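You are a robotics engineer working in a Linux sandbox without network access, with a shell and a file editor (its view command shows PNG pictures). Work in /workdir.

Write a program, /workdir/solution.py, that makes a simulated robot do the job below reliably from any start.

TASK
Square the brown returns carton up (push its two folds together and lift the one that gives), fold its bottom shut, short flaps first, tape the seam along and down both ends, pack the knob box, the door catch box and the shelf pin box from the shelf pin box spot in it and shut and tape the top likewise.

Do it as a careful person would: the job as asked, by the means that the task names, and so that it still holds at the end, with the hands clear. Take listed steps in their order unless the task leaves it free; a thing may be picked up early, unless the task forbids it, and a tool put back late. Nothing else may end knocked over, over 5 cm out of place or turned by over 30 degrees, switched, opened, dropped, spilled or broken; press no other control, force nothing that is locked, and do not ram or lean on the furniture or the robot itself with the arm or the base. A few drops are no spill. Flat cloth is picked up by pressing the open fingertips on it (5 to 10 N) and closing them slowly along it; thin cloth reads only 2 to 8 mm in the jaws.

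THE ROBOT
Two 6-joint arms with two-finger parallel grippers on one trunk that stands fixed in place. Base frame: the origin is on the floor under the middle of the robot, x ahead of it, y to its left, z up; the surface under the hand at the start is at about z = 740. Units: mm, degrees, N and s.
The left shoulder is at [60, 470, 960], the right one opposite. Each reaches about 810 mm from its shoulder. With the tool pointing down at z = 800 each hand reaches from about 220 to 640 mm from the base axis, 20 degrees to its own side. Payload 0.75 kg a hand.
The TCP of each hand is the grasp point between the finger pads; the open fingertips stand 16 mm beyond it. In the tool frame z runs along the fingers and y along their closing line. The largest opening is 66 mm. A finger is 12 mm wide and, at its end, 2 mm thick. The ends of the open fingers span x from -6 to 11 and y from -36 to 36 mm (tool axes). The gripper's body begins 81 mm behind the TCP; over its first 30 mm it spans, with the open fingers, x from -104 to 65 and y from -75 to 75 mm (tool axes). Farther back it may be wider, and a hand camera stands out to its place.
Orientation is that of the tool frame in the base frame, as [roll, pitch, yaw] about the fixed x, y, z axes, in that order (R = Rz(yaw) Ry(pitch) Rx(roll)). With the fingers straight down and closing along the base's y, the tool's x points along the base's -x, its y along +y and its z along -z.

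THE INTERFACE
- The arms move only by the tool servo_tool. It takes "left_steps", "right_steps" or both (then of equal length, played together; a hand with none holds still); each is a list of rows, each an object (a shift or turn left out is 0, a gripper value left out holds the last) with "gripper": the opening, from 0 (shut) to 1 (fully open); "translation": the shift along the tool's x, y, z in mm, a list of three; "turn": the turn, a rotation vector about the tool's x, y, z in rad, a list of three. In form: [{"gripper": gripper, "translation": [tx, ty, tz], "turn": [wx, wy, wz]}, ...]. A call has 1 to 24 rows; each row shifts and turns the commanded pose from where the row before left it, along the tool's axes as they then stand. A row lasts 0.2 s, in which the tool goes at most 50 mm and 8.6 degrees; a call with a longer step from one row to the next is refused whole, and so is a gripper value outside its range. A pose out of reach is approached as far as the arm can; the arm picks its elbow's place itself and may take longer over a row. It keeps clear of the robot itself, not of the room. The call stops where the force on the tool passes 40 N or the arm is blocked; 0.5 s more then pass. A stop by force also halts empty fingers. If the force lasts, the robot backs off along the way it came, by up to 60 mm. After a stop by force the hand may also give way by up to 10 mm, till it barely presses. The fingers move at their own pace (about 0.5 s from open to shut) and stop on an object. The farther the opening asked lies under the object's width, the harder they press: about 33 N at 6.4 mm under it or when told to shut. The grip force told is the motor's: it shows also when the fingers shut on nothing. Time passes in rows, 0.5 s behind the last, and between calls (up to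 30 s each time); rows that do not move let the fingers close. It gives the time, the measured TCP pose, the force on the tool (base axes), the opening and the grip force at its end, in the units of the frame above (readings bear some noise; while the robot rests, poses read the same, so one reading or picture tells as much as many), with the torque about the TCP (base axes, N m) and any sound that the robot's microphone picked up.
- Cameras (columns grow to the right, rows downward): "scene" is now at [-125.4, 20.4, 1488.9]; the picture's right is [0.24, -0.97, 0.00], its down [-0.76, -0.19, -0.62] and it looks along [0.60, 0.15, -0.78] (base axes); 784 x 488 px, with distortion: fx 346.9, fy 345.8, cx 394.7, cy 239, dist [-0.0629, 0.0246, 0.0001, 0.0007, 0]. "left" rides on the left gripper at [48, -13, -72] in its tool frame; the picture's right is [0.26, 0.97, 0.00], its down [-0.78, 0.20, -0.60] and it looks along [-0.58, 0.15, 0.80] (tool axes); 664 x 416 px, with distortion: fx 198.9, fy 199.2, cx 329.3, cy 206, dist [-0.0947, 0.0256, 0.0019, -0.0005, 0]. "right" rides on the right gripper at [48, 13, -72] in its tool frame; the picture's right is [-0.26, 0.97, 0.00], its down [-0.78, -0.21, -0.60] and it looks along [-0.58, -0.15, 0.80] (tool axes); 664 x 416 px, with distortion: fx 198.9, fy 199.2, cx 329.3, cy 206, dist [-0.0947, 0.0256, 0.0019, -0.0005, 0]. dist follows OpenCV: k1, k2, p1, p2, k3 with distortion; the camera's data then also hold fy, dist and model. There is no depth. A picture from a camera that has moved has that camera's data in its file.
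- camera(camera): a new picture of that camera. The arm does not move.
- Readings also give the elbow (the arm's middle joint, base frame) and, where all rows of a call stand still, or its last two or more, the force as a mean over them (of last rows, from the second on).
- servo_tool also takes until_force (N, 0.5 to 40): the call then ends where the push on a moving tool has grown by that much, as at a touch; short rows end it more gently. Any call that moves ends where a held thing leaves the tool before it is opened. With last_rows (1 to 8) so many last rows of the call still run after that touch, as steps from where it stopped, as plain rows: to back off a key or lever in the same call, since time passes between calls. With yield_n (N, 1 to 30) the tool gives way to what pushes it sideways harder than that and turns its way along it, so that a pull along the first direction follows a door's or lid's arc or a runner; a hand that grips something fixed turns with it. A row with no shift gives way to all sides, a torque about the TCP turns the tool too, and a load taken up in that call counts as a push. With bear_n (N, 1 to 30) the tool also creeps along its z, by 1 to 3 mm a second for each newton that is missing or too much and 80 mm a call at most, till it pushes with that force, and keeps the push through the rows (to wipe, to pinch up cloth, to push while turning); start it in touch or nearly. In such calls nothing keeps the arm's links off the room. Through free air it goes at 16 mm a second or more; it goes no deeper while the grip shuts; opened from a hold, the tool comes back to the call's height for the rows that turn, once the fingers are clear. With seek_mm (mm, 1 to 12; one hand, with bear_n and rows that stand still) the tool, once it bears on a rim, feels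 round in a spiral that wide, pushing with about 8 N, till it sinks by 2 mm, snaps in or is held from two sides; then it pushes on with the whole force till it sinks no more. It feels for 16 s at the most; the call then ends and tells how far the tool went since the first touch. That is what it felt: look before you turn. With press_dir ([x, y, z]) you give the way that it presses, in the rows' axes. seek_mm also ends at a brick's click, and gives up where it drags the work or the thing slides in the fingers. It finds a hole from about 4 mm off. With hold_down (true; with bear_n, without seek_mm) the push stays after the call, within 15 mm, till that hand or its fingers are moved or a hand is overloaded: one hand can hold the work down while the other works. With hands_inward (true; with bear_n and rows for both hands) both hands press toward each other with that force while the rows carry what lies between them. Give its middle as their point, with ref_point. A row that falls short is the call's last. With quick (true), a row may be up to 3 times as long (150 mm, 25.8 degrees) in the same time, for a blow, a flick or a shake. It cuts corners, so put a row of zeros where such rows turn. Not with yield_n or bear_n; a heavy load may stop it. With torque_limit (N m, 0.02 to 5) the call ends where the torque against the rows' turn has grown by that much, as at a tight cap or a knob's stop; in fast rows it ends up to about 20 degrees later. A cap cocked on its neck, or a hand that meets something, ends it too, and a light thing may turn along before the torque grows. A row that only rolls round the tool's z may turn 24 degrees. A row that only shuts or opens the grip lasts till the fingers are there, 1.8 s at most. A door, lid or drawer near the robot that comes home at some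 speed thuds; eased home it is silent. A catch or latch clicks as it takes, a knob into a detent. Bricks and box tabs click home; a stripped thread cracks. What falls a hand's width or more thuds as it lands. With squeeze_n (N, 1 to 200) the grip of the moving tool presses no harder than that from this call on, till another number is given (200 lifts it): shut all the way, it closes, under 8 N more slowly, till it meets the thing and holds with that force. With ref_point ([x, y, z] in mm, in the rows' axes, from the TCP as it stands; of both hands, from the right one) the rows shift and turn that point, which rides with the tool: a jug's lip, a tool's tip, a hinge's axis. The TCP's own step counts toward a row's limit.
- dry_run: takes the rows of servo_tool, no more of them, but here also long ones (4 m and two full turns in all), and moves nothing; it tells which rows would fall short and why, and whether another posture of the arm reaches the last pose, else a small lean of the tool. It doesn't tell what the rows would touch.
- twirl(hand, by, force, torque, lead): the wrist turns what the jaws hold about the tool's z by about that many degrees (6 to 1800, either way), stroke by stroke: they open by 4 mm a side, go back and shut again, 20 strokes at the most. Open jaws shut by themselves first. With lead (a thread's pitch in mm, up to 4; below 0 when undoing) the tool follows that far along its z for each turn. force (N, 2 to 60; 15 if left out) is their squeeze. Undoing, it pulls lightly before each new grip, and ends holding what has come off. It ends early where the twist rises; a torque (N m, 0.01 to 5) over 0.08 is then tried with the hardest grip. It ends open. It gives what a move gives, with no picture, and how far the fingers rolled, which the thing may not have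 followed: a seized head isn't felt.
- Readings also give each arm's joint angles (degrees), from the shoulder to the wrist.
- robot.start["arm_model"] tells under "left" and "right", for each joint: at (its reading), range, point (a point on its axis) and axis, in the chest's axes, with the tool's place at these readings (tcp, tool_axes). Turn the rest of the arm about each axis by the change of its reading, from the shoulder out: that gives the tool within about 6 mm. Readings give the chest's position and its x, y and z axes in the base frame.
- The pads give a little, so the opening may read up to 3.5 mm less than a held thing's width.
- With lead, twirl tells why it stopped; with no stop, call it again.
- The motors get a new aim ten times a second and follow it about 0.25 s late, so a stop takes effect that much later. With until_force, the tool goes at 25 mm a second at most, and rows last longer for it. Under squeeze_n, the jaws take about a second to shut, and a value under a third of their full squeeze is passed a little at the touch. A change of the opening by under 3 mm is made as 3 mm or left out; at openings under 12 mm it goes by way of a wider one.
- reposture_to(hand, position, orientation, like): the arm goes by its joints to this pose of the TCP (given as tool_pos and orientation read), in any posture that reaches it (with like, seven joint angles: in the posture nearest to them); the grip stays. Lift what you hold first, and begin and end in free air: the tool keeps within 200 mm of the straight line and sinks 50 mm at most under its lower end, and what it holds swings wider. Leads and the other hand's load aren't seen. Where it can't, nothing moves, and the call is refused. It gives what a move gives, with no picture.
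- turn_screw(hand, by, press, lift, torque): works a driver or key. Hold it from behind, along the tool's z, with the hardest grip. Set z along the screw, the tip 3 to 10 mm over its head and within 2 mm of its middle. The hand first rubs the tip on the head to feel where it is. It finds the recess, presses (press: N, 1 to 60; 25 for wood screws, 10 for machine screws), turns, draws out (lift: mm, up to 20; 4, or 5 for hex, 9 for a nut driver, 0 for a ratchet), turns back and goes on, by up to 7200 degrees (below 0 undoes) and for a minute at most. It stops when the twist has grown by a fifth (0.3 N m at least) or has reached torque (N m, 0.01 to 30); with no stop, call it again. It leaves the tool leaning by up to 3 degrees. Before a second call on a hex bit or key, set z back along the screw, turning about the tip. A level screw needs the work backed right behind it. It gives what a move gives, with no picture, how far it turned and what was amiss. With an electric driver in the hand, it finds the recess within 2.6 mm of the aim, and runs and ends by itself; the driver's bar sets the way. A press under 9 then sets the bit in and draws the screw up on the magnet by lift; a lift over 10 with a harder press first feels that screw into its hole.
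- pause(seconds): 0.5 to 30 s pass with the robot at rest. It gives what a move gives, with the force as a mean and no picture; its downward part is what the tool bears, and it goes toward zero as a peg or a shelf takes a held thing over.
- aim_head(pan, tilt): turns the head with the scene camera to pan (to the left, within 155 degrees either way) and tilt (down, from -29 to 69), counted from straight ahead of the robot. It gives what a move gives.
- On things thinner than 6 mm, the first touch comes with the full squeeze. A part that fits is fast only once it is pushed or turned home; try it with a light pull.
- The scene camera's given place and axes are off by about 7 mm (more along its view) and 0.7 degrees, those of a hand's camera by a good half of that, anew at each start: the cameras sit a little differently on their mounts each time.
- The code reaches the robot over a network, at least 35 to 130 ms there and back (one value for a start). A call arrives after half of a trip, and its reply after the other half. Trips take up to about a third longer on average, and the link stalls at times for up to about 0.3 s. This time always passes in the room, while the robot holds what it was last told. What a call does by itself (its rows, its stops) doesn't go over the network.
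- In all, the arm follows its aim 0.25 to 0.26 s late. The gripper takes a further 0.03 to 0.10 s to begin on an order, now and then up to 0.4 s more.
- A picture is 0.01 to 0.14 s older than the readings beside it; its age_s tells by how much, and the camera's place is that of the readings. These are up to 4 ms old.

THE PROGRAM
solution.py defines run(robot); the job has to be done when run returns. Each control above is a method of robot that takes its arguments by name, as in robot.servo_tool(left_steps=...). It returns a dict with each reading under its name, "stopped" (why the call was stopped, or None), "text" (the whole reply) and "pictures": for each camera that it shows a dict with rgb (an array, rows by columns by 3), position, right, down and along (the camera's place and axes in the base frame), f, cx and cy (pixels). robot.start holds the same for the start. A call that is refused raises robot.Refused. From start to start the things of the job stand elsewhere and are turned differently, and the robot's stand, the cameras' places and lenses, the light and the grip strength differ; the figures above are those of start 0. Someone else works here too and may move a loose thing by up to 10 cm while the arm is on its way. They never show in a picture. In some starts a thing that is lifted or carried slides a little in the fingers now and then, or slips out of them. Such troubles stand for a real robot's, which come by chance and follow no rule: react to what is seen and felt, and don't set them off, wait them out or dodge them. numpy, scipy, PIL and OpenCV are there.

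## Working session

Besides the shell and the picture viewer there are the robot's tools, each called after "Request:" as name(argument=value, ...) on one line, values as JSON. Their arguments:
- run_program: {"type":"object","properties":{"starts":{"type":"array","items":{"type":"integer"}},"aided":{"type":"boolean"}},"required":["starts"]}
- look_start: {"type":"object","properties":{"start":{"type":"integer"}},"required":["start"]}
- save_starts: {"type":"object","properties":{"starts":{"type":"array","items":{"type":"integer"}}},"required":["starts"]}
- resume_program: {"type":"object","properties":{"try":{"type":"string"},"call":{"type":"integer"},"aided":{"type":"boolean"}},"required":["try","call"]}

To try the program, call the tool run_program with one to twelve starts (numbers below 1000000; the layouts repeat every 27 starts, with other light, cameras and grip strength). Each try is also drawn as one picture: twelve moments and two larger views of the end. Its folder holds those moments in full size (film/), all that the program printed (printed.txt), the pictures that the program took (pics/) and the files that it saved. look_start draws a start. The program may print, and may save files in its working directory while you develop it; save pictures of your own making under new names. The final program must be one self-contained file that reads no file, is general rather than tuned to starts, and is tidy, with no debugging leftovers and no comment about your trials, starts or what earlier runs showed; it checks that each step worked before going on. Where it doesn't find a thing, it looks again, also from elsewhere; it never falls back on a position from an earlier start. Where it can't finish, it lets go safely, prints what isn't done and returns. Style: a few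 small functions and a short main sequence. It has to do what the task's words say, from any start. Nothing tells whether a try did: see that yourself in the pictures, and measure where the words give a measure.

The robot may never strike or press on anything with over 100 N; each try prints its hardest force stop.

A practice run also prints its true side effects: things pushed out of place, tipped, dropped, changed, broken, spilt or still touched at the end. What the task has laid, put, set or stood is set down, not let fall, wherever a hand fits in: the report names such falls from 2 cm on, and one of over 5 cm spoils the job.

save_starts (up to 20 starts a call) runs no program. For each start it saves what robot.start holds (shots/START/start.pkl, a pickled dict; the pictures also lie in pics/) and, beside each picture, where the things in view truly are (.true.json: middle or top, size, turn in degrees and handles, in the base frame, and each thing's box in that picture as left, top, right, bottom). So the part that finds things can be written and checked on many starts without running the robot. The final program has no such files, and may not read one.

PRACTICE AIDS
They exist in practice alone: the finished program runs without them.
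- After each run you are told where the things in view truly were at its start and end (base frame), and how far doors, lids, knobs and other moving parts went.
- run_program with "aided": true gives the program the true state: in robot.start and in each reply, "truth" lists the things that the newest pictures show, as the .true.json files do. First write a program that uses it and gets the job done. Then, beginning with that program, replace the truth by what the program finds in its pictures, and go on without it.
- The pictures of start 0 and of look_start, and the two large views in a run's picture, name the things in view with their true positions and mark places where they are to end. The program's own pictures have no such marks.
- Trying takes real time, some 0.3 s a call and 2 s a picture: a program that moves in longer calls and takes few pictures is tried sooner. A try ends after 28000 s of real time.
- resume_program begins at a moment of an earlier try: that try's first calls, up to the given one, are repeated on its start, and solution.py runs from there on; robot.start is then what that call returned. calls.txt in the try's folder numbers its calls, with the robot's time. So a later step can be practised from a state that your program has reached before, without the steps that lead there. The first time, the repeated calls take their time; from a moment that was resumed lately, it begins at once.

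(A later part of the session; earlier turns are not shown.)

```bash
cd /workdir/src; cat g_steps.py
```

```text
# ---- Ways of handling ------------------------------------------------------------------------------------------------

def leaning(toward, degrees):
    """Axes of a tool that points down with its body leaning toward a direction (or away, below 0)."""
    return axes(-Z, np.cross(Z, toward)) @ rot(Y, degrees)


def reaching(hand, point):
    """A tool pose for touching a point from above, leaning as far as the arm's reach needs."""
    away = (point - shoulder(hand)) * (1, 1, 0)
    return tip(point, leaning(away, -np.interp(np.linalg.norm(away), (480, 680), (10, 45))))


def outward(hand, degrees):
    """Axes of a tool that leans to its own side, with its bulkier side down."""
    return leaning(side(hand) * Y, degrees)


def by_hand(stages):
    return {hand: [stage[hand] for stage in stages] for hand in stages[0]}


def come_down(rig, goals, height, grip, check=confirm_carton):
    """Swing the hands over their goals, see that the thing is still there, and lower them."""
    rig.hover(goals, height, grip)
    check(rig)
    rig.go(goals, speed=110)


def drag(rig, spots, place, goal, force, check=confirm_carton):
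    """Press the shut fingers on spots of a thing (in its own frame) and slide it to the goal."""
    def touches(at):
        return {hand: reaching(hand, apply(at, spot)) for hand, spot in spots.items()}

    height = TABLE + 90 + max(spot[2] for spot in spots.values())
    come_down(rig, {hand: shifted(T, 12 * Z) for hand, T in touches(place).items()}, height, 0, check)
    rig.go(touches(place), speed=30)
    rig.stay(*spots, push=dict.fromkeys(spots, -force * Z))
    rig.go(by_hand([touches(between(place, goal, share)) for share in np.linspace(0, 1, 7)[1:]]), speed=90, settle=2)
    rig.rest(*spots, height=height)


# ---- The boxes -------------------------------------------------------------------------------------------------------

def box_grasp(name, place):
    """The left hand's pose for holding a box by its long sides, leaning a little toward the shoulder."""
    away = X * np.sign(place[:3, 0] @ (place[:3, 3] - shoulder("left")))
    return place @ tip((BOXES[name][2] - 18) * Z, leaning(away, -12))


def pick_box(rig, name, place):
    rig.hover({"left": box_grasp(name, place)}, 850, grip=1)
    rig.go({"left": shifted(box_grasp(name, place), 50 * Z)}, speed=110, settle=1)
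    place = confirm_box(rig, name, place)
    grasp = box_grasp(name, place)
    rig.go({"left": [shifted(grasp, 35 * Z), grasp]}, speed=60)
    rig.stay("left", grip=0, squeeze_n=14, settle=4)
    if not BOXES[name][2] - 5 < rig.width("left") < BOXES[name][1] + 7:
        rig.stay("left", grip=1)
        raise Trouble(f"the {name} is not in the hand")
    rig.put_down["left"] = lambda: set_box(rig, name, place)
    rig.nudge({"left": 48 * Z}, speed=80)


def set_box(rig, name, goal, height=815):
    """Carry the held box at this height, set it down on the goal and lift the fingers clear of it."""
    release = box_grasp(name, goal)
    rig.go({"left": [raised(rig.arms["left"].wanted, height), raised(release, height)]}, speed=130, settle=2)
    rig.go({"left": shifted(release, 15 * Z)}, speed=90)
    rig.go({"left": release}, speed=30)
    del rig.put_down["left"]
    rig.stay("left", grip=min(rig.width("left") + 7, 66) / 66)
    rig.nudge({"left": -35 * release[:3, 2]}, speed=60)


def clear_table(rig):
    """Line the boxes up at the table's left end, to make room for the carton."""
    for _ in range(6):
        places = {name: find_box(rig, name) for name in BOXES}
        astray = [name for name in BOXES if not is_parked(places[name])]
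        if not astray:
            return
        name = min(astray, key=lambda name: (rig.ways[name] is LYING, gap(places[name], pose(shoulder("left")))[0]))
        place = places.pop(name)
        far = (place[:3, 3] - shoulder("left")) * (1, 1, 0)
        if np.linalg.norm(far) > 550:
            drag(rig, {"left": (0, 0, BOXES[name][2])}, place, shifted(place, 500 * unit(far) - far), 4,
                 lambda rig: confirm_box(rig, name, place))
        else:
            pick_box(rig, name, place)
            set_box(rig, name, nearest_free_slot(place, places.values()))
            rig.rest("left", height=850)


def nearest_free_slot(place, others):
    return max(SLOTS, key=lambda slot: (min(70, *(gap(slot, other)[0] for other in others)), -gap(slot, place)[0]))


def is_parked(place):
    return min(gap(place, slot)[0] for slot in SLOTS) < 20


def pack(rig, name):
    place = slide(rig, TOP_UP, TURNING_PLACE, slack=1.7)
    box = find_box(rig, name)
    pick_box(rig, name, box)
    rig.nudge({"left": min(285 - box[1, 3], 0) * Y}, speed=110)  # away from the table's edge
    confirm_carton(rig)
    set_box(rig, name, place @ PACKING[name], 970)
    rig.packed.append(name)
    rig.rest("left", height=970)


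# ---- Squaring, turning and folding the carton ------------------------------------------------------------------------

def folds(sleeve, angle, spread=0, rise=0):
    """Tool poses at the sleeve's two folds when it is opened by this angle; the right jaws straddle theirs."""
    c, s = np.cos(np.radians(angle)), np.sin(np.radians(angle))
    left = vec(120 + spread, 0, 4.5 + max(spread - 5, 0) / 2)
    right = vec(-120 - (170 + spread) * c, 0, 4 + rise + (170 + spread) * s)
    return {"left": tip(apply(sleeve, left), rot(X, 15 * max(c, 0) - 45) @ DOWN, -2),
            "right": tip(apply(sleeve, right), rot(X, 25) @ DOWN, -12)}


def squeeze(force, slope=0):
    return {hand: side(hand) * force * vec(0, -1, slope) for hand in HANDS}


def start_folds(rig, sleeve, rise):
    """Push the flat sleeve's folds together till one gives; if none does, lay it down again."""
    rig.stay(*HANDS, push=squeeze(7))
    rig.go(folds(sleeve, 12, 0, rise), speed=40, push=squeeze(8, 0.07))
    for force in (13, 19, 25):
        rig.stay(*HANDS, push=squeeze(force, 0.08))
        if has_buckled(rig, sleeve):
            return True
    rig.go(folds(sleeve, 2, 0, rise), speed=40, push=squeeze(6))
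    rig.go(folds(sleeve, 2, 14, 8), speed=40, push=squeeze(0))
    rig.rest(*HANDS, height=850)
    return False


def open_sleeve(rig, sleeve, angle):
    """Keep pushing the two folds together and lift the right one till the walls stand upright."""
    for stage, force in ((20, 10), (30, 6), (45, 4), (60, 4), (75, 3), (90, 3)):
        if stage > angle:
            c, s = np.cos(np.radians(stage)), np.sin(np.radians(stage))
            moved = sleeve @ pose(((sleeve[1, 3] - TURNING_PLACE[1, 3]) * (c / np.cos(np.radians(angle)) - 1), 0, 0))
            rig.go(folds(moved, stage), speed=60, push=squeeze(force, 170 * s / (240 + 170 * c)))
    return moved


def fetch_sleeve(rig):
    """Slide the flat sleeve to where both hands reach its folds; tell its place and by how much it is opened."""
    for _ in range(5):
        sleeve, angle = find_sleeve(rig)
        if angle > 12 or is_near(sleeve, SQUARING_PLACE, 25, 5):
            return sleeve, min(angle, 85) if angle > 8 else 2
        drag(rig, {"left": (95, 40, 6), "right": (-230, 0, 13)}, sleeve, SQUARING_PLACE, 6)
    raise Trouble("the carton does not stay where it is put")


def break_in_folds(rig, sleeve):
    """Lean the sleeve well past square for a while, so that it stays square when it springs back."""
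    def lead(angle, press, spread=0):
        c, s = np.cos(np.radians(angle)), np.sin(np.radians(angle))
        rig.go({"right": folds(sleeve, angle, spread)["right"]}, speed=40,
               push={"right": press * vec(0, c, -s) + (press > 0) * vec(0, s, c)})

    lead(90, 10)
    rig.nudge({"left": vec(0, 25, 20)})
    rig.nudge({"left": vec(0, 150, 120)})
    for angle, press in ((100, 10), (110, 8), (120, 6), (130, 4), (139, 3)):
        lead(angle, press)
    rig.call("pause", seconds=3)
    for angle in (125, 115, 105, 95, 85):
        lead(angle, 0, 0 if angle > 110 else 8)
    lead(75, 0, 45)
    rig.rest(*HANDS, height=1000)


def square_up(rig):
    """A flat sleeve gives only to a push right on its creases, so the fingertip is tried at several heights."""
    for rise in (1, -1.5, 3.5, -3.5):
        sleeve, angle = fetch_sleeve(rig)
        height = 830 + 170 * np.sin(np.radians(angle))
        come_down(rig, folds(sleeve, angle, 14, 8), height, {"left": 0, "right": 24 / 66})
        rig.go(by_hand([folds(sleeve, angle, spread, rise - angle // 8) for spread in (5, -1)]), speed=30)
        if angle > 8 or start_folds(rig, sleeve, rise):
            break_in_folds(rig, open_sleeve(rig, sleeve, angle))
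            return


def turn_over(rig, middle, goal, rolls):
    """Clamp the carton squarely by its end walls, roll it and set it down."""
    def clamp(at, roll, spread=0):
        R = at[:3, :3] @ rot(X, roll)
        tilts = {hand: rot(at[:3, 1], -side(hand) * np.interp(at[2, 3], (812, 915), (7, 0))) for hand in HANDS}
        return {hand: tip(apply(at, (side(hand) * (124 + spread), 0, 0)), tilts[hand] @ R @ leaning(side(hand) * X, 90))
                for hand in HANDS}

    come_down(rig, clamp(middle, rolls[0], 20), 960, grip=0.45)
    rig.go(clamp(middle, rolls[0]), speed=40)
    rig.stay(*HANDS, push=squeeze(14))
    way = [clamp(raised(between(middle, goal, share), 915), np.interp(share, (0, 1), rolls))
           for share in np.linspace(0, 1, 7)]
    rig.go(by_hand(way + [clamp(shifted(goal, 12 * Z), rolls[1])]), speed=80)
    rig.go(clamp(goal, rolls[1]), speed=30)
    rig.nudge({hand: 16 * side(hand) * Y for hand in HANDS}, speed=40)
    rig.rest(*HANDS, height=990)


def stand_up(rig):
    sleeve, angle = find_sleeve(rig)
    turn_over(rig, sleeve @ pose((-85 * np.cos(np.radians(angle)), 0, 87)), shifted(TURNING_PLACE, 136 * Z), (-90, 0))


def turn_top_up(rig):
    roll, middle = find_turned_carton(rig)
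    if roll == 0:
        middle = shifted(slide(rig, BOTTOM_UP, TURNING_PLACE, 1.7, shut=True), TURNED_HEIGHTS[0] * Z)
    if roll != -180:
        turn_over(rig, middle, shifted(TURNING_PLACE, (TURNED_HEIGHTS[-180] + 2) * Z),
                  (roll, -180) if roll > -180 else (-180, -90))


def tow(rig, place, rim, bend, goal):
    """Pinch the near long flap, which is bent in by so many degrees, and pull the carton to the goal."""
    pinch = tip((-30, 87, rim) + 58 * rot(X, bend) @ Z, rot(X, min(bend, 5)) @ leaning(X, -18))
    above = pinch @ pose((0, 0, -45))
    come_down(rig, {"right": place @ above}, TABLE + rim + 130, grip=0.8)
    rig.go({"right": place @ pinch}, speed=60)
    rig.stay("right", grip=0, squeeze_n=200, settle=4)
    rig.go({"right": [between(place, goal, share) @ pinch for share in np.linspace(0, 1, 7)[1:]]}, speed=80, spin=20)
    rig.stay("right", grip=0.8)
    rig.go({"right": goal @ above})
    rig.rest("right", height=TABLE + rim + 130)


def slide(rig, rim, goal, slack=1, shut=False):
    """Bring the standing carton to the goal and tell where exactly it stands."""
    for _ in range(4):
        place, flaps = find_carton(rig, rim, shut)
        if is_near(place, goal, 11 * slack, 4 * slack):
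            return place
        if flaps[0] > 35:
            drag(rig, {"left": (85, 45, rim + 4), "right": (-85, -45, rim + 4)}, place, goal, 5)
        else:
            tow(rig, place, rim, flaps[0], goal)
    raise Trouble("the carton does not stay where it is put")


def bend_flaps(rig, place, rim, ways_out, tools, angle, radius, press):
    """Bend two opposite flaps in (or out, below 0) and hold them there, so that they spring back only part way.

    Tell which hands were kept from getting down that far.
    """
    def touches(a, clearance=4):
        c, s = np.cos(np.radians(a)), np.sin(np.radians(a))
        off = np.sign(angle) * clearance
        return {hand: tip(apply(place, out + unit(out) * (off * c - radius * s) + (rim + radius * c + off * s) * Z),
                          tools[hand]) for hand, out in ways_out.items()}

    come_down(rig, touches(0, 60 if angle > 0 else 25), 975, grip=0)
    rig.go(by_hand([touches(a) for a in np.linspace(0, angle, 10)]), speed=22)
    rig.stay(*tools, push={hand: press * (touches(angle, 0)[hand] - touches(angle, 1)[hand])[:3, 3] for hand in tools})
    rig.call("pause", seconds=10)
    kept_up = [hand for hand in tools if rig.at(hand)[2, 3] > rig.arms[hand].wanted[2, 3] + 12]
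    rig.go(by_hand([touches(a) for a in np.linspace(angle, angle / 3, 5)]), speed=60,
           push=dict.fromkeys(tools, np.zeros(3)))
    rig.rest(*tools, height=TABLE + rim + 125)
    return kept_up


def splay_flaps(rig):
    """Bend the long top flaps a little outward, so that the hand finds its way between them."""
    bend_flaps(rig, slide(rig, TOP_UP, TURNING_PLACE), TOP_UP, {hand: -87 * side(hand) * Y for hand in HANDS},
               {hand: outward(hand, 35) for hand in HANDS}, -68, 60, 0)


def fold_short_flaps(rig, rim):
    """The hands only just fit between the long flaps; one that lands on a flap's edge tries again a little aside."""
    ways_out, tools = {hand: 122 * side(hand) * X for hand in HANDS}, {hand: outward(hand, 10) for hand in HANDS}
    for aside in (10, -10, 0):
        kept_up = bend_flaps(rig, slide(rig, rim, TURNING_PLACE), rim - 4, ways_out, tools, 154, 40, 5)
        if not kept_up:
            return
        for hand in kept_up:
            ways_out[hand][1] = aside
    raise Trouble("a short flap does not go down")


def fold_long_flaps(rig, rim):
    place = slide(rig, rim, TAPING_PLACE)
    tools = {"left": place[:3, :3] @ leaning(1.1 * X - Y, 40), "right": place[:3, :3] @ leaning(-Y, -35)}
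    bend_flaps(rig, place, rim, {hand: -87 * side(hand) * Y for hand in HANDS}, tools, 90, 58, 6)


# ---- The tape gun ----------------------------------------------------------------------------------------------------

def gun_roll(degrees):
    """The right hand's pose on the gun at the lifting place, when the gun is tipped over the edge of its roll."""
    edge = pose((36, 62, -26))
    return LIFTING_PLACE @ edge @ pose(axes=rot(X, -degrees)) @ inv(edge) @ GUN_GRASP


def twist(grasp, least):
    """The right wrist's angle in a grasp from above, counted on from the least."""
    x, y, _ = (grasp[:3, 3] - shoulder("right")) @ grasp[:3, :3]
    return (np.degrees(np.arctan2(y, -x)) - least) % 360 + least


def grip_gun(rig, place, grasp, least_twist):
    """Grip the gun's handle, a little askew where the wrist would be at its limit."""
    def hand_at(where):
        angle = twist(where @ grasp, least_twist)
        return where @ grasp @ pose(axes=rot(Z, np.clip(angle, -170, 170) - angle))

    rig.hover({"right": hand_at(place)}, 870, grip=1)
    goal = hand_at(confirm_gun(rig, place))
    rig.go({"right": [shifted(goal, 60 * Z), goal]}, speed=70)
    rig.stay("right", grip=0, squeeze_n=200, settle=4)
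    if abs(rig.width("right") - HANDLE_WIDTH) > 5:
        raise Trouble("the tape gun is not in the hand")


def lay_gun_right(rig, place):
    """Lift the gun by the end of its handle till it hangs, turn it, and lay it down with its roll up."""
    up = place[2, 2] * Z
    grip_gun(rig, place, tip(vec(-130, -17, 0) - 11 * up, axes(-up, Y)), -180)
    way = [LAYING_PLACE @ tip(vec(150, -17, 17) + rot(Y, -a) @ Z * 280, leaning(X, (a - 90) / 2))
           for a in range(0, 91, 10)]
    hanging = posture("right", LAYING_PLACE @ tip(vec(80, -17, 325), DOWN))
    rig.go({"right": np.append(hanging[:5], rig.arms["right"].q[5])}, speed=90, squeeze_n=18)
    rig.go({"right": [hanging, shifted(way[0], 25 * Z)]})
    rig.go({"right": way}, speed=80)
    rig.stay("right", grip=1)
    rig.rest("right", height=900)


def fetch_gun(rig):
    """Tell where the tape gun lies ready to be taken; one that has fallen is drawn near and laid right first."""
    for _ in range(5):
        place = find_gun(rig)
        far = (apply(place, (-100, -17, 0)) - shoulder("right")) * (1, 1, 0)
        if np.linalg.norm(far) > 545 or far[0] < 160:
            drag(rig, {"right": (25, 0, 27 * place[2, 2])}, place, pose((420, -490, place[2, 3]), place[:3, :3]), 8,
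                 lambda rig: confirm_gun(rig, place))
        elif place[2, 2] < 0 or twist(place @ GUN_GRASP, 60) > 215:
            lay_gun_right(rig, place)
        else:
            return place
    raise Trouble("the tape gun does not come to lie right")


def take_gun(rig, place):
    """Slide the gun round and tip it up on the table, so that it does not twist in the jaws once it is lifted.

    On the way the wrist passes through straight, which the servo rows cannot do.
    """
    grip_gun(rig, place, GUN_GRASP, 0)
    rig.gun_home = rig.arms["right"].wanted if rig.gun_home is None else rig.gun_home
    rig.go({"right": [gun_roll(a) for a in (0, 12, 24)]}, speed=80, spin=20)
    rig.anchor("right", posture("right", gun_roll(48), 1))
    rig.put_down["right"] = lambda: put_gun(rig)
    rig.go({"right": gun_roll(60)}, spin=20, push={"right": 2.5 * Z})
    rig.go({"right": shifted(gun_roll(60), 70 * Z)}, speed=100)


def put_gun(rig):
    way = [q for q in GUN_WAY_BACK if q[0] < rig.arms["right"].q[0]]
    rig.go({"right": way + [posture("right", shifted(gun_roll(60), 70 * Z), 1)]}, speed=180, push={"right": 2.5 * Z})
    rig.go({"right": shifted(gun_roll(60), 5 * Z)}, speed=80)
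    rig.go({"right": gun_roll(48)}, spin=15, push={"right": np.zeros(3)})
    del rig.put_down["right"]
    rig.anchor("right", posture("right", gun_roll(24)))
    rig.go({"right": [gun_roll(12), gun_roll(0)]}, spin=20)
    slide_gun_home(rig)


def slide_gun_home(rig):
    rig.go({"right": rig.gun_home}, speed=80, spin=20, settle=2)
    rig.gun_home = None
    rig.stay("right", grip=1)
    rig.rest("right", height=900)


def tidy_gun(rig):
    """Bring a gun that has slipped out of the fingers back to where it was taken from."""
    if rig.gun_home is not None:
        grip_gun(rig, fetch_gun(rig), GUN_GRASP, 0)
        slide_gun_home(rig)


class Taping:
    """Leads the roller of the gun in the right hand over the middle line of a carton, given the pose of its top."""

    def __init__(self, rig, top):
        self.rig, self.top, self.grasp = rig, top, GUN_GRASP

    def hand_pose(self, along, height, pitch):
        R = rot(Y, pitch) @ rot(X, -90)
        return self.top @ pose(vec(along, 0, height) - R @ ROLLER, R) @ self.grasp

    def roll(self, along, height, pitch, forward=0, up=2, speed=40):
        """Bring the roller to this point with the gun at this pitch, pushing forward and up with these forces."""
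        self.rig.go({"right": self.hand_pose(along, height, pitch)}, speed=speed,
                    push={"right": forward * self.top[:3, 0] + up * Z})

    def lag(self):
        """Pressed on an end wall, the gun twists the jaws apart, and its roller sinks by about this much."""
        return min(10 * (self.rig.width("right") - HANDLE_WIDTH), 35)

    def up_far_end(self):
        self.rig.go({"right": posture("right", self.hand_pose(-170, 40, 55), 1)}, speed=180)
        self.grasp = gun_in_hand(self.rig)
        self.rig.arms["right"].bearing = apply(inv(self.grasp), ROLLER)
        self.roll(-160, 20, 50, speed=90)
        self.roll(-152, -41, 30, speed=60)
        self.roll(-136, -41, 30, forward=11)
        self.roll(-136, 8, 21, forward=11, up=3.5, speed=25)
        self.roll(-136, 8 + self.lag(), 21, forward=11, up=3.5, speed=25)
        self.roll(-148, 10 + self.lag() / 2, 25)
        self.roll(-146, 38 + self.lag() / 2, 55)

    def onto_seam(self):
        """Dab the tape down twice behind the edge, since the roller may miss it the first time."""
        self.roll(-110, 38, 98, up=2.5)
        self.grasp = gun_in_hand(self.rig)
        self.roll(-106, 30, 99, up=2.5)
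        self.roll(-106, 13, 99, up=-7)
        self.roll(-106, 28, 99, up=2.5)
        self.roll(-95, 24, 97, up=2.5)
        self.roll(-95, 13, 97, up=-7)
        self.roll(-70, 13, 94, forward=1.5, up=-7)

    def along_seam(self):
        """The left hand makes way and holds the carton down beside the seam."""
        rig, ahead = self.rig, self.top[:3, 0]
        hold = self.top @ tip(vec(25, -68, 5), leaning(Y - 0.45 * X, -42))
        rig.nudge({"left": 25 * ahead + 50 * Z}, grip=0)
        rig.go({"left": [shifted(hold, 40 * ahead + 45 * Z), shifted(hold, 35 * Z)]})
        rig.go({"left": hold}, speed=50)
        rig.stay("left", push={"left": -16 * Z})
        self.roll(108, 13, 94, forward=1.5, up=-7)
        rig.stay("left", push={"left": 4 * ahead - 16 * Z})
        self.roll(117, 13, 100, forward=1.5, up=-3)
        self.roll(132, 24, 118, up=2.5)

    def down_near_end(self):
        """Drawing the gun away at the end cuts the tape."""
        self.roll(148, 15, 140)
        self.grasp = gun_in_hand(self.rig)
        self.roll(150, 2, 164)
        self.roll(139, 4, 164, forward=-11)
        self.roll(139, self.lag() / 2 - 34, 154, forward=-11, up=0, speed=25)
        self.roll(152, self.lag() / 2 - 38, 140)
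        self.roll(230, -32, 120, up=2.5)
        self.roll(200, 1002 - self.top[2, 3], 125, up=2.5, speed=100)
        self.rig.arms["right"].bearing = FINGERTIPS


def hold_flaps_shut(rig, top):
    straddle = top @ tip(vec(40, 0, 5), leaning(-X, -35))
    come_down(rig, {"left": shifted(straddle, 60 * Z)}, straddle[2, 3] + 100, grip=1)
    rig.go({"left": straddle}, speed=40)
    rig.stay("left", push={"left": -14 * Z})
    rig.carton = rig.carton._replace(bends=(0, 90, 90, 90, 90))


def tape_seam(rig, rim):
    """Hold the long flaps shut and run the gun's roller up one end, along the seam and down the other end."""
    place, gun_place = slide(rig, rim, TAPING_PLACE, 1.5), fetch_gun(rig)
    hold_flaps_shut(rig, shifted(place, (rim + 2) * Z))
    take_gun(rig, gun_place)
    taping = Taping(rig, shifted(confirm_carton(rig), (rim + 2) * Z))
    taping.up_far_end()
    taping.onto_seam()
    taping.along_seam()
    taping.down_near_end()
    rig.nudge({"left": 50 * Z})
    rig.nudge({"left": vec(0, 300, 60)})
    rig.rest("left")
    put_gun(rig)
```

View /workdir/runs/068_start55/film.png

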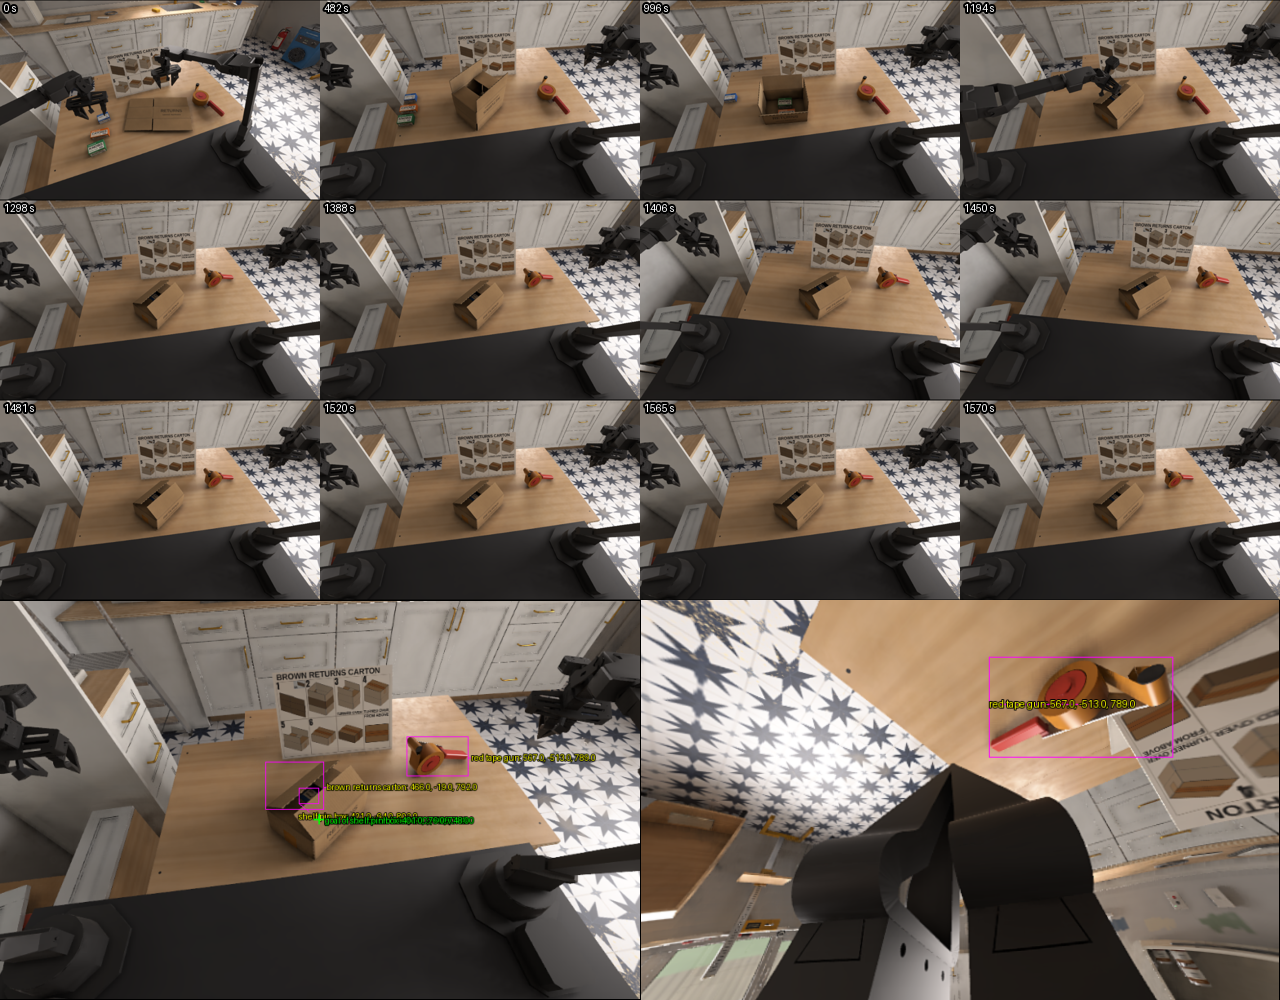

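```bash
cd /workdir; ls runs/068_start55/pics | tail -30; grep -n "left the tool" runs/068_start55/calls.txt | cut -c1-400; cat dev/mont.py; cat src/lib.py; cat src/tape.py
```

```text
501_scene.json
501_scene.png
509_scene.json
509_scene.png
510_scene.json
510_scene.png
511_scene.json
511_scene.png
512_scene.json
512_scene.png
514_scene.json
514_scene.png
517_scene.json
517_scene.png
525_scene.json
525_scene.png
526_scene.json
526_scene.png
527_scene.json
527_scene.png
528_scene.json
528_scene.png
530_scene.json
530_scene.png
533_scene.json
533_scene.png
541_scene.json
541_scene.png
542_scene.json
542_scene.png
#!/usr/bin/env python3
# mont.py out cols scale [flip] files...
import sys,cv2,numpy as np,os
out,cols,sc=sys.argv[1],int(sys.argv[2]),float(sys.argv[3]); fs=sys.argv[4:]
crop=None
if fs[0].startswith('crop='): crop=[int(v) for v in fs.pop(0)[5:].split(',')]
ims=[]
for f in fs:
    i=cv2.imread(f)
    if 'right' in f or 'left' in f: i=i[::-1,::-1].copy()
    if crop and ('scene' in f or 'film' in f or len(crop)>4): i=i[crop[1]:crop[3],crop[0]:crop[2]]
    i=cv2.resize(i,None,fx=sc,fy=sc,interpolation=cv2.INTER_CUBIC if sc>1 else cv2.INTER_AREA)
    ims.append(i)
H,W=next((i for i,f in zip(ims,fs) if 'scene' in f),ims[0]).shape[:2]
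for k,(i,f) in enumerate(zip(ims,fs)):
    s=min(H/i.shape[0],W/i.shape[1]); i=cv2.resize(i,None,fx=s,fy=s,interpolation=cv2.INTER_AREA)[:H,:W]
    o=np.zeros((H,W,3),np.uint8); o[:i.shape[0],:i.shape[1]]=i
    cv2.putText(o,os.path.basename(f)[:-4],(4,14),0,.5,(0,255,255),1); ims[k]=o
while len(ims)%cols: ims.append(np.zeros((H,W,3),np.uint8))
cv2.imwrite('/workdir/pics/'+out+'.png',np.vstack([np.hstack(ims[r:r+cols]) for r in range(0,len(ims),cols)]))
import glob,pickle,sys,os,time
for f in sorted(glob.glob('/workdir/src/[a-h]_*.py')): exec(compile(open(f).read(),f,'exec'))
np.set_printoptions(precision=2,suppress=True,linewidth=200)
def load(run,pat=''):
    d=glob.glob(f'/workdir/runs/{run}' if '_' in run else f'/workdir/runs/{run}*')[0]
    P=[p for p in pickle.load(open(d+'/pics.pkl','rb')) if pat in p['file']]
    for p in P:
        p['rgb']=cv2.imread(d+'/'+p['file'])[:,:,::-1].copy(); p['run']=os.path.basename(d)
    return P
def sheet(ims,cols,name='m'):
    ims=list(ims); H=max(i.shape[0] for i in ims); W=max(i.shape[1] for i in ims)
    ims=[cv2.copyMakeBorder(i,0,H-i.shape[0],0,W-i.shape[1],0) for i in ims]
    while len(ims)%cols: ims.append(0*ims[0])
    cv2.imwrite(f'/workdir/pics/{name}.png',np.vstack([np.hstack(ims[r:r+cols]) for r in range(0,len(ims),cols)])[:,:,::-1])
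def _e(o,t,r): return vec(*o),pose(t,turn(np.radians(r)))
E25={'left':_e((.64,.08,-.1,-.17,-1.19,3.15),(2.7,-2.8,-5.2),(-.3,-.03,-.09)),'right':_e((-1.16,-.12,0,1.54,1.51,-.4),(.6,2.2,-2.3),(-.46,-.17,-.13)),'scene':_e([0]*6,(.8,-.6,7.7),(-.73,.39,-.36))}
def fix25(P):
    for p in P: p['pose']=true_pose(p,*E25[p['camera']])
    return P
def draw(p,segs,k=3,pad=25,col=(0,255,0),more=()):
    im=cv2.resize(p['rgb'],None,fx=k,fy=k,interpolation=cv2.INTER_CUBIC); al=[]
    for S,c in ((segs,col),)+tuple(more):
        for a,b in S:
            uv=(project(p,np.linspace(a,b,8))+.5)*k-.5; al.append(uv); cv2.polylines(im,[(uv*8).astype(np.int32)],False,c,1,cv2.LINE_AA,3)
    al=np.vstack(al); x0,y0=np.maximum(al.min(0)-pad*k,0).astype(int); x1,y1=(al.max(0)+pad*k).astype(int)
    return im[y0:y1,x0:x1]
def wire(T,size):
    C=np.array([(x,y,z) for x in(-.5,.5) for y in(-.5,.5) for z in(0,1)]); W=apply(T,C*size)
    return [(W[i],W[j]) for i in range(8) for j in range(i) if abs(C[i]-C[j]).sum()==1]
def load6(run):
    P=load(run); mounts={}
    for p in P:
        p['told']=p['pose']=told_pose(p); h=p['camera']
        if h in HANDS:
            p['mount']=mounts.setdefault(h,inv(read_pose(p['reply'],h))@p['pose']); p['joints']=nearest_posture(h,p['told']@inv(p['mount']),p['joints'][h])
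    return P
import json
def shot(s):
    p=dict(pickle.load(open(f'/workdir/shots/{s}/start.pkl','rb'))['pictures']['scene'],camera='scene',file=str(s)); p['told']=p['pose']=told_pose(p)
    f=glob.glob(f'/workdir/shots/{s}/pics/*scene*.true.json'); t=json.load(open(f[0])) if f else []
    p['truth']={x['name'].replace('brown returns ','').replace('carton ',''):x for x in (t if isinstance(t,list) else t['things'])}; return p
yw=lambda T:np.degrees(np.arctan2(T[1,0],T[0,0]))
def true_state(T):
    """('sleeve',pose,angle) or (rim,pose,[skew,near,right,far,left])"""
    l=T.get('left wall'); f=T.get('carton')
    if not l: return None
    ax=np.array(l['axis'])
    if abs(ax[2])<.05: return 'sleeve',placed(*(2*np.array(l['centre'])-l['pivot'])[:2],np.degrees(np.arctan2(ax[1],ax[0]))-90)@pose((-120,0,0)),[l['now']]
    if abs(ax[2])<.995 or not f: return None
    z=f['centre'][2]
    if min(abs(z-876),abs(z-792))>4: return None
    P=placed(*f['centre'][:2],f['yaw']%180); n=P[:3,1]; P=placed(*(np.array(l['centre'])-122*P[:3,0])[:2],f['yaw']%180)
    names=[f'{k} bottom flap' for k in('front','right','back','left')] if z>830 else [f'{k} top flap' for k in('back','right','front','left')]
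    return BOTTOM_UP if z>830 else TOP_UP,P,[l['now']-90]+[T[k]['now'] if k in T else np.nan for k in names]
def segs(shape,P,b=()): return [(u,v) for c in shape(*[np.array([x]) for x in b]) for w in [apply(P,c[0])] for u,v in zip(w,np.roll(w,-1,0))]
from lib import *
rows=[]
def unroll(p,P,a,z):
    v=np.arange(-75,76,1.); pts=np.stack(np.broadcast_arrays(a[None,:],v[:,None],z[None,:]),-1)
    return lookup(p['rgb'],project(p,apply(P,pts)))
for run in sorted(sum((glob.glob(f'/workdir/runs/{a}*') for a in sys.argv[1:]),[])):
    if not os.path.exists(run+'/pics.pkl'): continue
    A=load(os.path.basename(run),'_tape')
    for i,p in enumerate(A):
        if 'is_taped' in p['why'] and p['camera']=='right':
            P=[q for q in A[:i] if 'fits' in q][-1]['fits'][-1][4][0]; s=A[i-1]; rim=BOTTOM_UP if p['step']=='tape1' else TOP_UP
            Q=p['fits'][-1][4][0] if 'fits' in p else P
            d=np.arange(-10,80.); a=np.arange(-135,136.)
            ims=[unroll(p,Q,0*d-124,rim-d[::-1]),unroll(s,P,a,0*a+rim+2),unroll(s,P,0*d+124,rim-d)]
            ims=[np.clip(im*(110/im.mean()),0,255).astype(np.uint8) for im in ims]
            for k in (0,17,33,50): ims[0][:12,79-k]=ims[2][:12,10+k]=(0,255,0)
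            for k in (15,255): ims[1][:12,k]=(0,255,0)
            im=np.hstack([cv2.copyMakeBorder(x,0,3,0,3,0) for x in ims]); cv2.putText(im,run[14:]+' '+p['step'],(120,30),0,.45,(0,0,0),1); rows.append(im)
sheet(rows,3)
```

```bash
cd /workdir; for s in 44 45 46 47 48 50 52 53 54; do echo $s; ls runs/068_start$s/pics | grep png | tail -4 | tr '\n' ' '; echo; cat runs/068_start$s/printed.txt; done; cat src/y_dev.py src/x_gun.py src/x_log.py
```

```text
44
457_right.png 479_scene.png 480_scene.png 482_right.png 
The carton is packed and taped.
45
437_right.png 458_scene.png 459_scene.png 461_right.png 
The carton is packed and taped.
46
456_right.png 476_scene.png 477_scene.png 479_right.png 
make room on the table: the knob box has been moved
The carton is packed and taped.
47
499_right.png 520_scene.png 521_scene.png 523_right.png 
make room on the table: the door catch box has been moved
turn it top up: the carton does not stay where it is put
The carton is packed and taped.
48
578_right.png 598_scene.png 599_scene.png 601_right.png 
The carton is packed and taped.
50
456_right.png 476_scene.png 477_scene.png 479_right.png 
pack the shelf pin box: the shelf pin box has been moved
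The carton is packed and taped.
52
443_right.png 463_scene.png 464_scene.png 466_right.png 
The carton is packed and taped.
53
466_right.png 486_scene.png 487_scene.png 489_right.png 
make room on the table: stopped in row 6 (left hand): the held thing left the tool; the commanded pose is now the measured one
The carton is packed and taped.
54
455_right.png 476_scene.png 477_scene.png 479_right.png 
The carton is packed and taped.


import pickle, glob, sys, traceback, time
np.set_printoptions(precision=1, suppress=True, linewidth=220)
def say(*a):
    with open('dev.txt','a') as f: f.write(' '.join(map(str,a))+'\n')
def load(h,q):
    T,P,A=chain(h,q); m=.79*.75*(P[2]-P[0])+.74*(.38*P[2]+.62*P[4]-P[0])+.96*(P[4]+125*T[:3,2]-P[0])
    return 9.81e-3*A[1]@np.cross(m,-Z)
def caller():
    n=[f.name for f in traceback.extract_stack() if f.name not in('call','play','go','look','caller','_truth','fit','locate','search','<lambda>','<listcomp>','<genexpr>','<dictcomp>')]
    return '.'.join(n[-2:])
class DevRig(Rig):
    n=0
    def begin(s):
        s.truth={}; s.pics=[]; s.log=[]; s.note(s.robot.start)
    def note(s,r):
        s.fresh={t['name'].replace('brown returns ','').replace('carton ',''):t for t in r.get('truth') or []}; s.truth.update(s.fresh)
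    def call(s,name,**k):
        s.n+=1; r=super().call(name,**k); s.note(r)
        s.log.append((s.n,name,k,{a:b for a,b in r.items() if a not in('pictures','truth','text')}))
        for h in HANDS:
            if h+'_steps' in k or k.get('hand')==h:
                T=s.at(h); W=s.arms[h].wanted; q=read_joints(r,h); e=T[:3,3]-W[:3,3]
                if len(k.get(h+'_steps',()))==24 and np.abs(e).max()>15 and not r['stopped']: continue
                say(f"#{s.n} t{r['t']:.0f} {caller()} {h[0]} p{T[:3,3].round().astype(int)} e{e.round().astype(int)} a{gap(T,W)[1]:.0f} F{np.round(r.get(h+'_mean force',r[h+'_wrist_force'])).astype(int)} g{r[h+'_grip_width']} q{q.round().astype(int)} L{load(h,q):.1f}".replace('  ',' ').replace('  ',' ').replace('[ ','['))
        known=('stops so far','stopped','text','t','truth','pictures','taken')
        ex={a:b for a,b in r.items() if not a.startswith(('left_','right_','chest','head pan','left joints allow','right joints allow','stopped')) and a not in known}
        if r['stopped'] or ex: say('    !!',s.n,(r['stopped'] or '')[:150],str(ex)[:200])
        return r
    def look(s,camera='scene'):
        p=super().look(camera); name=f'p{s.n:03d}_{s.step}_{camera}.png'; cv2.imwrite(name,p['rgb'][:,:,::-1])
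        s.pics.append(dict({k:v for k,v in p.items() if k!='rgb'},file=name,n=s.n,truth=s.fresh,why=caller(),step=s.step,hands={h:s.at(h) for h in HANDS},qs={h:read_joints(s.reply,h)+s.arms[h].offsets for h in HANDS}))
        p['dev']=s.pics[-1]
        if camera=='scene' and s.fresh: s.state()
        if 'roll' in caller() and 'red tape gun' in s.fresh and 'true_roller' in globals(): say('      roller',*true_roller(s.truth))
        return p
    def play(s,rows,options):
        n=FILM.get(caller().split('.')[-1])
        if not n: return super().play(rows,options)
        for i in range(0,max(map(len,rows.values())),n):
            super().play({h:r[i:i+n] for h,r in rows.items()},options)
            for c in FILM.get('cams',('scene',)): s.look(c)
    def state(s):
        f=s.fresh; out=[]
        for k in ('carton','red tape gun',*BOXES):
            if k in f: t=f[k]; out.append(f"{k[:3]}{np.array(t.get('centre',t.get('top'))).astype(int).tolist()}{t.get('yaw',0):.0f}/{t.get('tilt','')}".replace(' ',''))
        if 'left wall' in f: out.append(f"th{f['left wall']['now']:.0f}")
        out+=[''.join(w[0] for w in k.split()[:2])+f"={t['now']:.0f}" for k,t in sorted(f.items(),key=lambda a:a[0].split()[::-1]) if 'flap' in k]
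        line=' '.join(o for o in out if o not in getattr(s,'last',''))
        if line: say('   T',s.n,line)
        s.last=out
def run(robot):
    if RESUME:
        rig=DevRig.__new__(DevRig); d=pickle.load(open(glob.glob(f'/workdir/runs/{RESUME[0]}*')[0]+f'/ck_{RESUME[1]}.pkl','rb'))
        arms=d.pop('arms'); rig.__dict__.update(d); rig.robot=robot; rig.arms={h:Arm.__new__(Arm) for h in HANDS}; rig.pics=[]; rig.log=[]; rig.carton=None
        for h in HANDS: rig.arms[h].__dict__.update(arms[h])
    else:
        rig=DevRig(robot); rig.begin()
    steps=PLAN(); names=[s[0] for s in steps]
    try:
        for name,f,*a in steps[names.index(RESUME[1]) if RESUME else 0:]:
            rig.step=name; say(f'== {name} at call {rig.n} cpu {time.process_time():.0f}')
            pickle.dump(dict({k:v for k,v in rig.__dict__.items() if k not in('robot','pics','log','carton')},arms={h:a_.__dict__ for h,a_ in rig.arms.items()}),open(f'ck_{name}.pkl','wb'))
            if name==STOP: break
            DO(rig,f,*a)
        rig.step='end'; rig.look(); say('== finished',rig.n)
    except Exception:
        say('EXC',repr(sys.exc_info()[1]),[(x.name,x.lineno) for x in traceback.extract_tb(sys.exc_info()[2])]); rig.step='exc'; rig.look()
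    pickle.dump(rig.log,open('log.pkl','wb')); pickle.dump(rig.pics,open('pics.pkl','wb'))
RESUME=STOP=None; FILM={}
class Abort(Exception): pass
LIMIT=2
def DO(rig,what,step,check,*a):
    n=[0]
    def st(*a):
        n[0]+=1
        if n[0]>LIMIT: raise Abort(what)
        try: step(*a)
        except Trouble as e: say('TROUBLE',rig.n,str(e)[:200],[x.name for x in traceback.extract_tb(e.__traceback__)][1:]); raise
    def ck(*a):
        try: r=check(*a)
        except Trouble as e: say('TROUBLE in check',e); r=False
        say('CHECK',rig.step,r); return r or check.__name__ in LAX
    if not attempt(rig,what,st,ck,*a): raise Abort(what)
LAX=()
NAMES='survey clear square stand short1 long1 tape1 flip splay pack1 pack2 pack3 short2 long2 tape2 tidy'.split()
def PLAN(): return [(n,*s) for n,s in zip(NAMES,STEPS)]
_fit,_tint=fit,tape_tint
def fit(pic,shape,guess,slack,bends=(),tries=1500):
    f=_fit(pic,shape,guess,slack,bends,tries)
    say('   fit',caller(),f.place[:3,3].round().astype(int),'%.1f'%np.degrees(np.arctan2(f.place[1,0],f.place[0,0])),f.bends.round().astype(int),'d%.0f/%.0f'%gap(guess,f.place),'s%.0f q%.2f'%f[3:])
    pic['dev'].setdefault('fits',[]).append((guess,slack,bends,tries,f[1:])); return f
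def tape_tint(*a):
    r=_tint(*a); say('   tint',(100*r).astype(int)); return r
def print(*a): say('PRINT',*a)


def spoil(rig,goal,flip):
    place=find_gun(rig); up=place[2,2]*Z
    grip_gun(rig, place, tip(vec(-130, -17, 0) - 11 * up, axes(-up, -Y if flip else Y)), -180)
    way = [goal @ tip(vec(150, -17, 17) + rot(Y, -a) @ Z * 280, leaning(X, (a - 90) / 2)) for a in range(0, 91, 10)]
    hanging = posture("right", goal @ tip(vec(80, -17, 325), DOWN))
    rig.go({"right": np.append(hanging[:5], rig.arms["right"].q[5])}, speed=90, squeeze_n=18)
    rig.go({"right": [hanging, shifted(way[0], 25 * Z)]})
    rig.go({"right": way}, speed=80)
    rig.stay("right", grip=1)
    rig.rest("right", height=900)
def cycle(rig):
    take_gun(rig,fetch_gun(rig)); rig.look(); gun_in_hand(rig); rig.go({'right':GUN_WAY_BACK[-1]},speed=180); home=rig.gun_home; put_gun(rig); rig.look(); rig.gun_home=home
def yes(rig,*a): return True
def PLAN():
    k=int(abs(START['right_tool_pos'][0])*10)%3
    A=[(placed(450,-500,80),1),(placed(470,-480,160),1),(placed(440,-480,-60),1)][k]; B=[(placed(470,-480,160),0),(placed(440,-480,-70),0),(placed(440,-520,0),1)][k]
    return [('survey',*STEPS[0]),('cycle','c',cycle,yes),('spoil','s',spoil,yes,*A),('cycle2','c',cycle,yes),('spoil2','s',spoil,yes,*B),('tidy',*STEPS[-1])]


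def true_carton(t):
    f,l=t['carton'],t['left wall']; P=placed(*f['centre'][:2],f['yaw']%180); n=P[:3,1]
    return shifted(P,n*87*np.sign(n@(l['centre']-P[:3,3])))
def true_roller(t):
    g=t['red tape gun']; P=true_carton(t); c,h=apply(inv(P),[g['centre'],g['handles'][0]]); d=c-h
    psi=np.arctan2(-d[2],d[0])-np.arctan2(17,93.5); R=rot(Y,np.degrees(psi))@rot(X,-90); r=c+R@ROLLER; r[1]+=d[1]*1.5
    return r-(0,0,t['carton']['centre'][2]+53-TABLE),round(np.degrees(psi))
```

```bash
cd /workdir; F=""; for s in 44 45 46 47 48 50 52 53 54; do F="$F $(ls runs/068_start$s/pics/*scene.png | tail -1)"; done; python3 dev/mont.py m 3 2 crop=290,160,500,330 $F; F=""; for s in 44 45 46 47 48 50 52 53 54; do F="$F $(ls runs/068_start$s/pics/*right.png | tail -1)"; done; python3 dev/mont.py m2 3 0.7 $F; python3 dev/mont.py m3 2 5 crop=470,130,590,230 runs/068_start55/pics/542_scene.png runs/068_start55/pics/541_scene.png; cat runs/068_start55/calls.txt | sed -n 395,425p | cut -c1-200
```

```text
395 1237.7 s servo_tool
396 1241.7 s servo_tool
397 1242.5 s reposture_to
398 1245.1 s pause
399 1246.2 s servo_tool
400 1247.2 s servo_tool
401 1249.8 s reposture_to
402 1249.9 s camera
403 1255.6 s camera
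404 1255.7 s camera
405 1261.3 s camera
406 1270.3 s aim_head
407 1270.4 s camera
408 1279.0 s aim_head
409 1280.3 s aim_head
410 1280.4 s camera
411 1288.5 s aim_head
412 1291.1 s pause
413 1292.1 s servo_tool
414 1292.9 s reposture_to
415 1295.5 s pause
416 1296.5 s servo_tool
417 1297.4 s reposture_to
418 1297.5 s camera
419 1302.4 s camera
420 1302.5 s camera
421 1307.6 s camera
422 1316.2 s aim_head
423 1316.3 s camera
424 1324.8 s aim_head
425 1326.1 s aim_head
```

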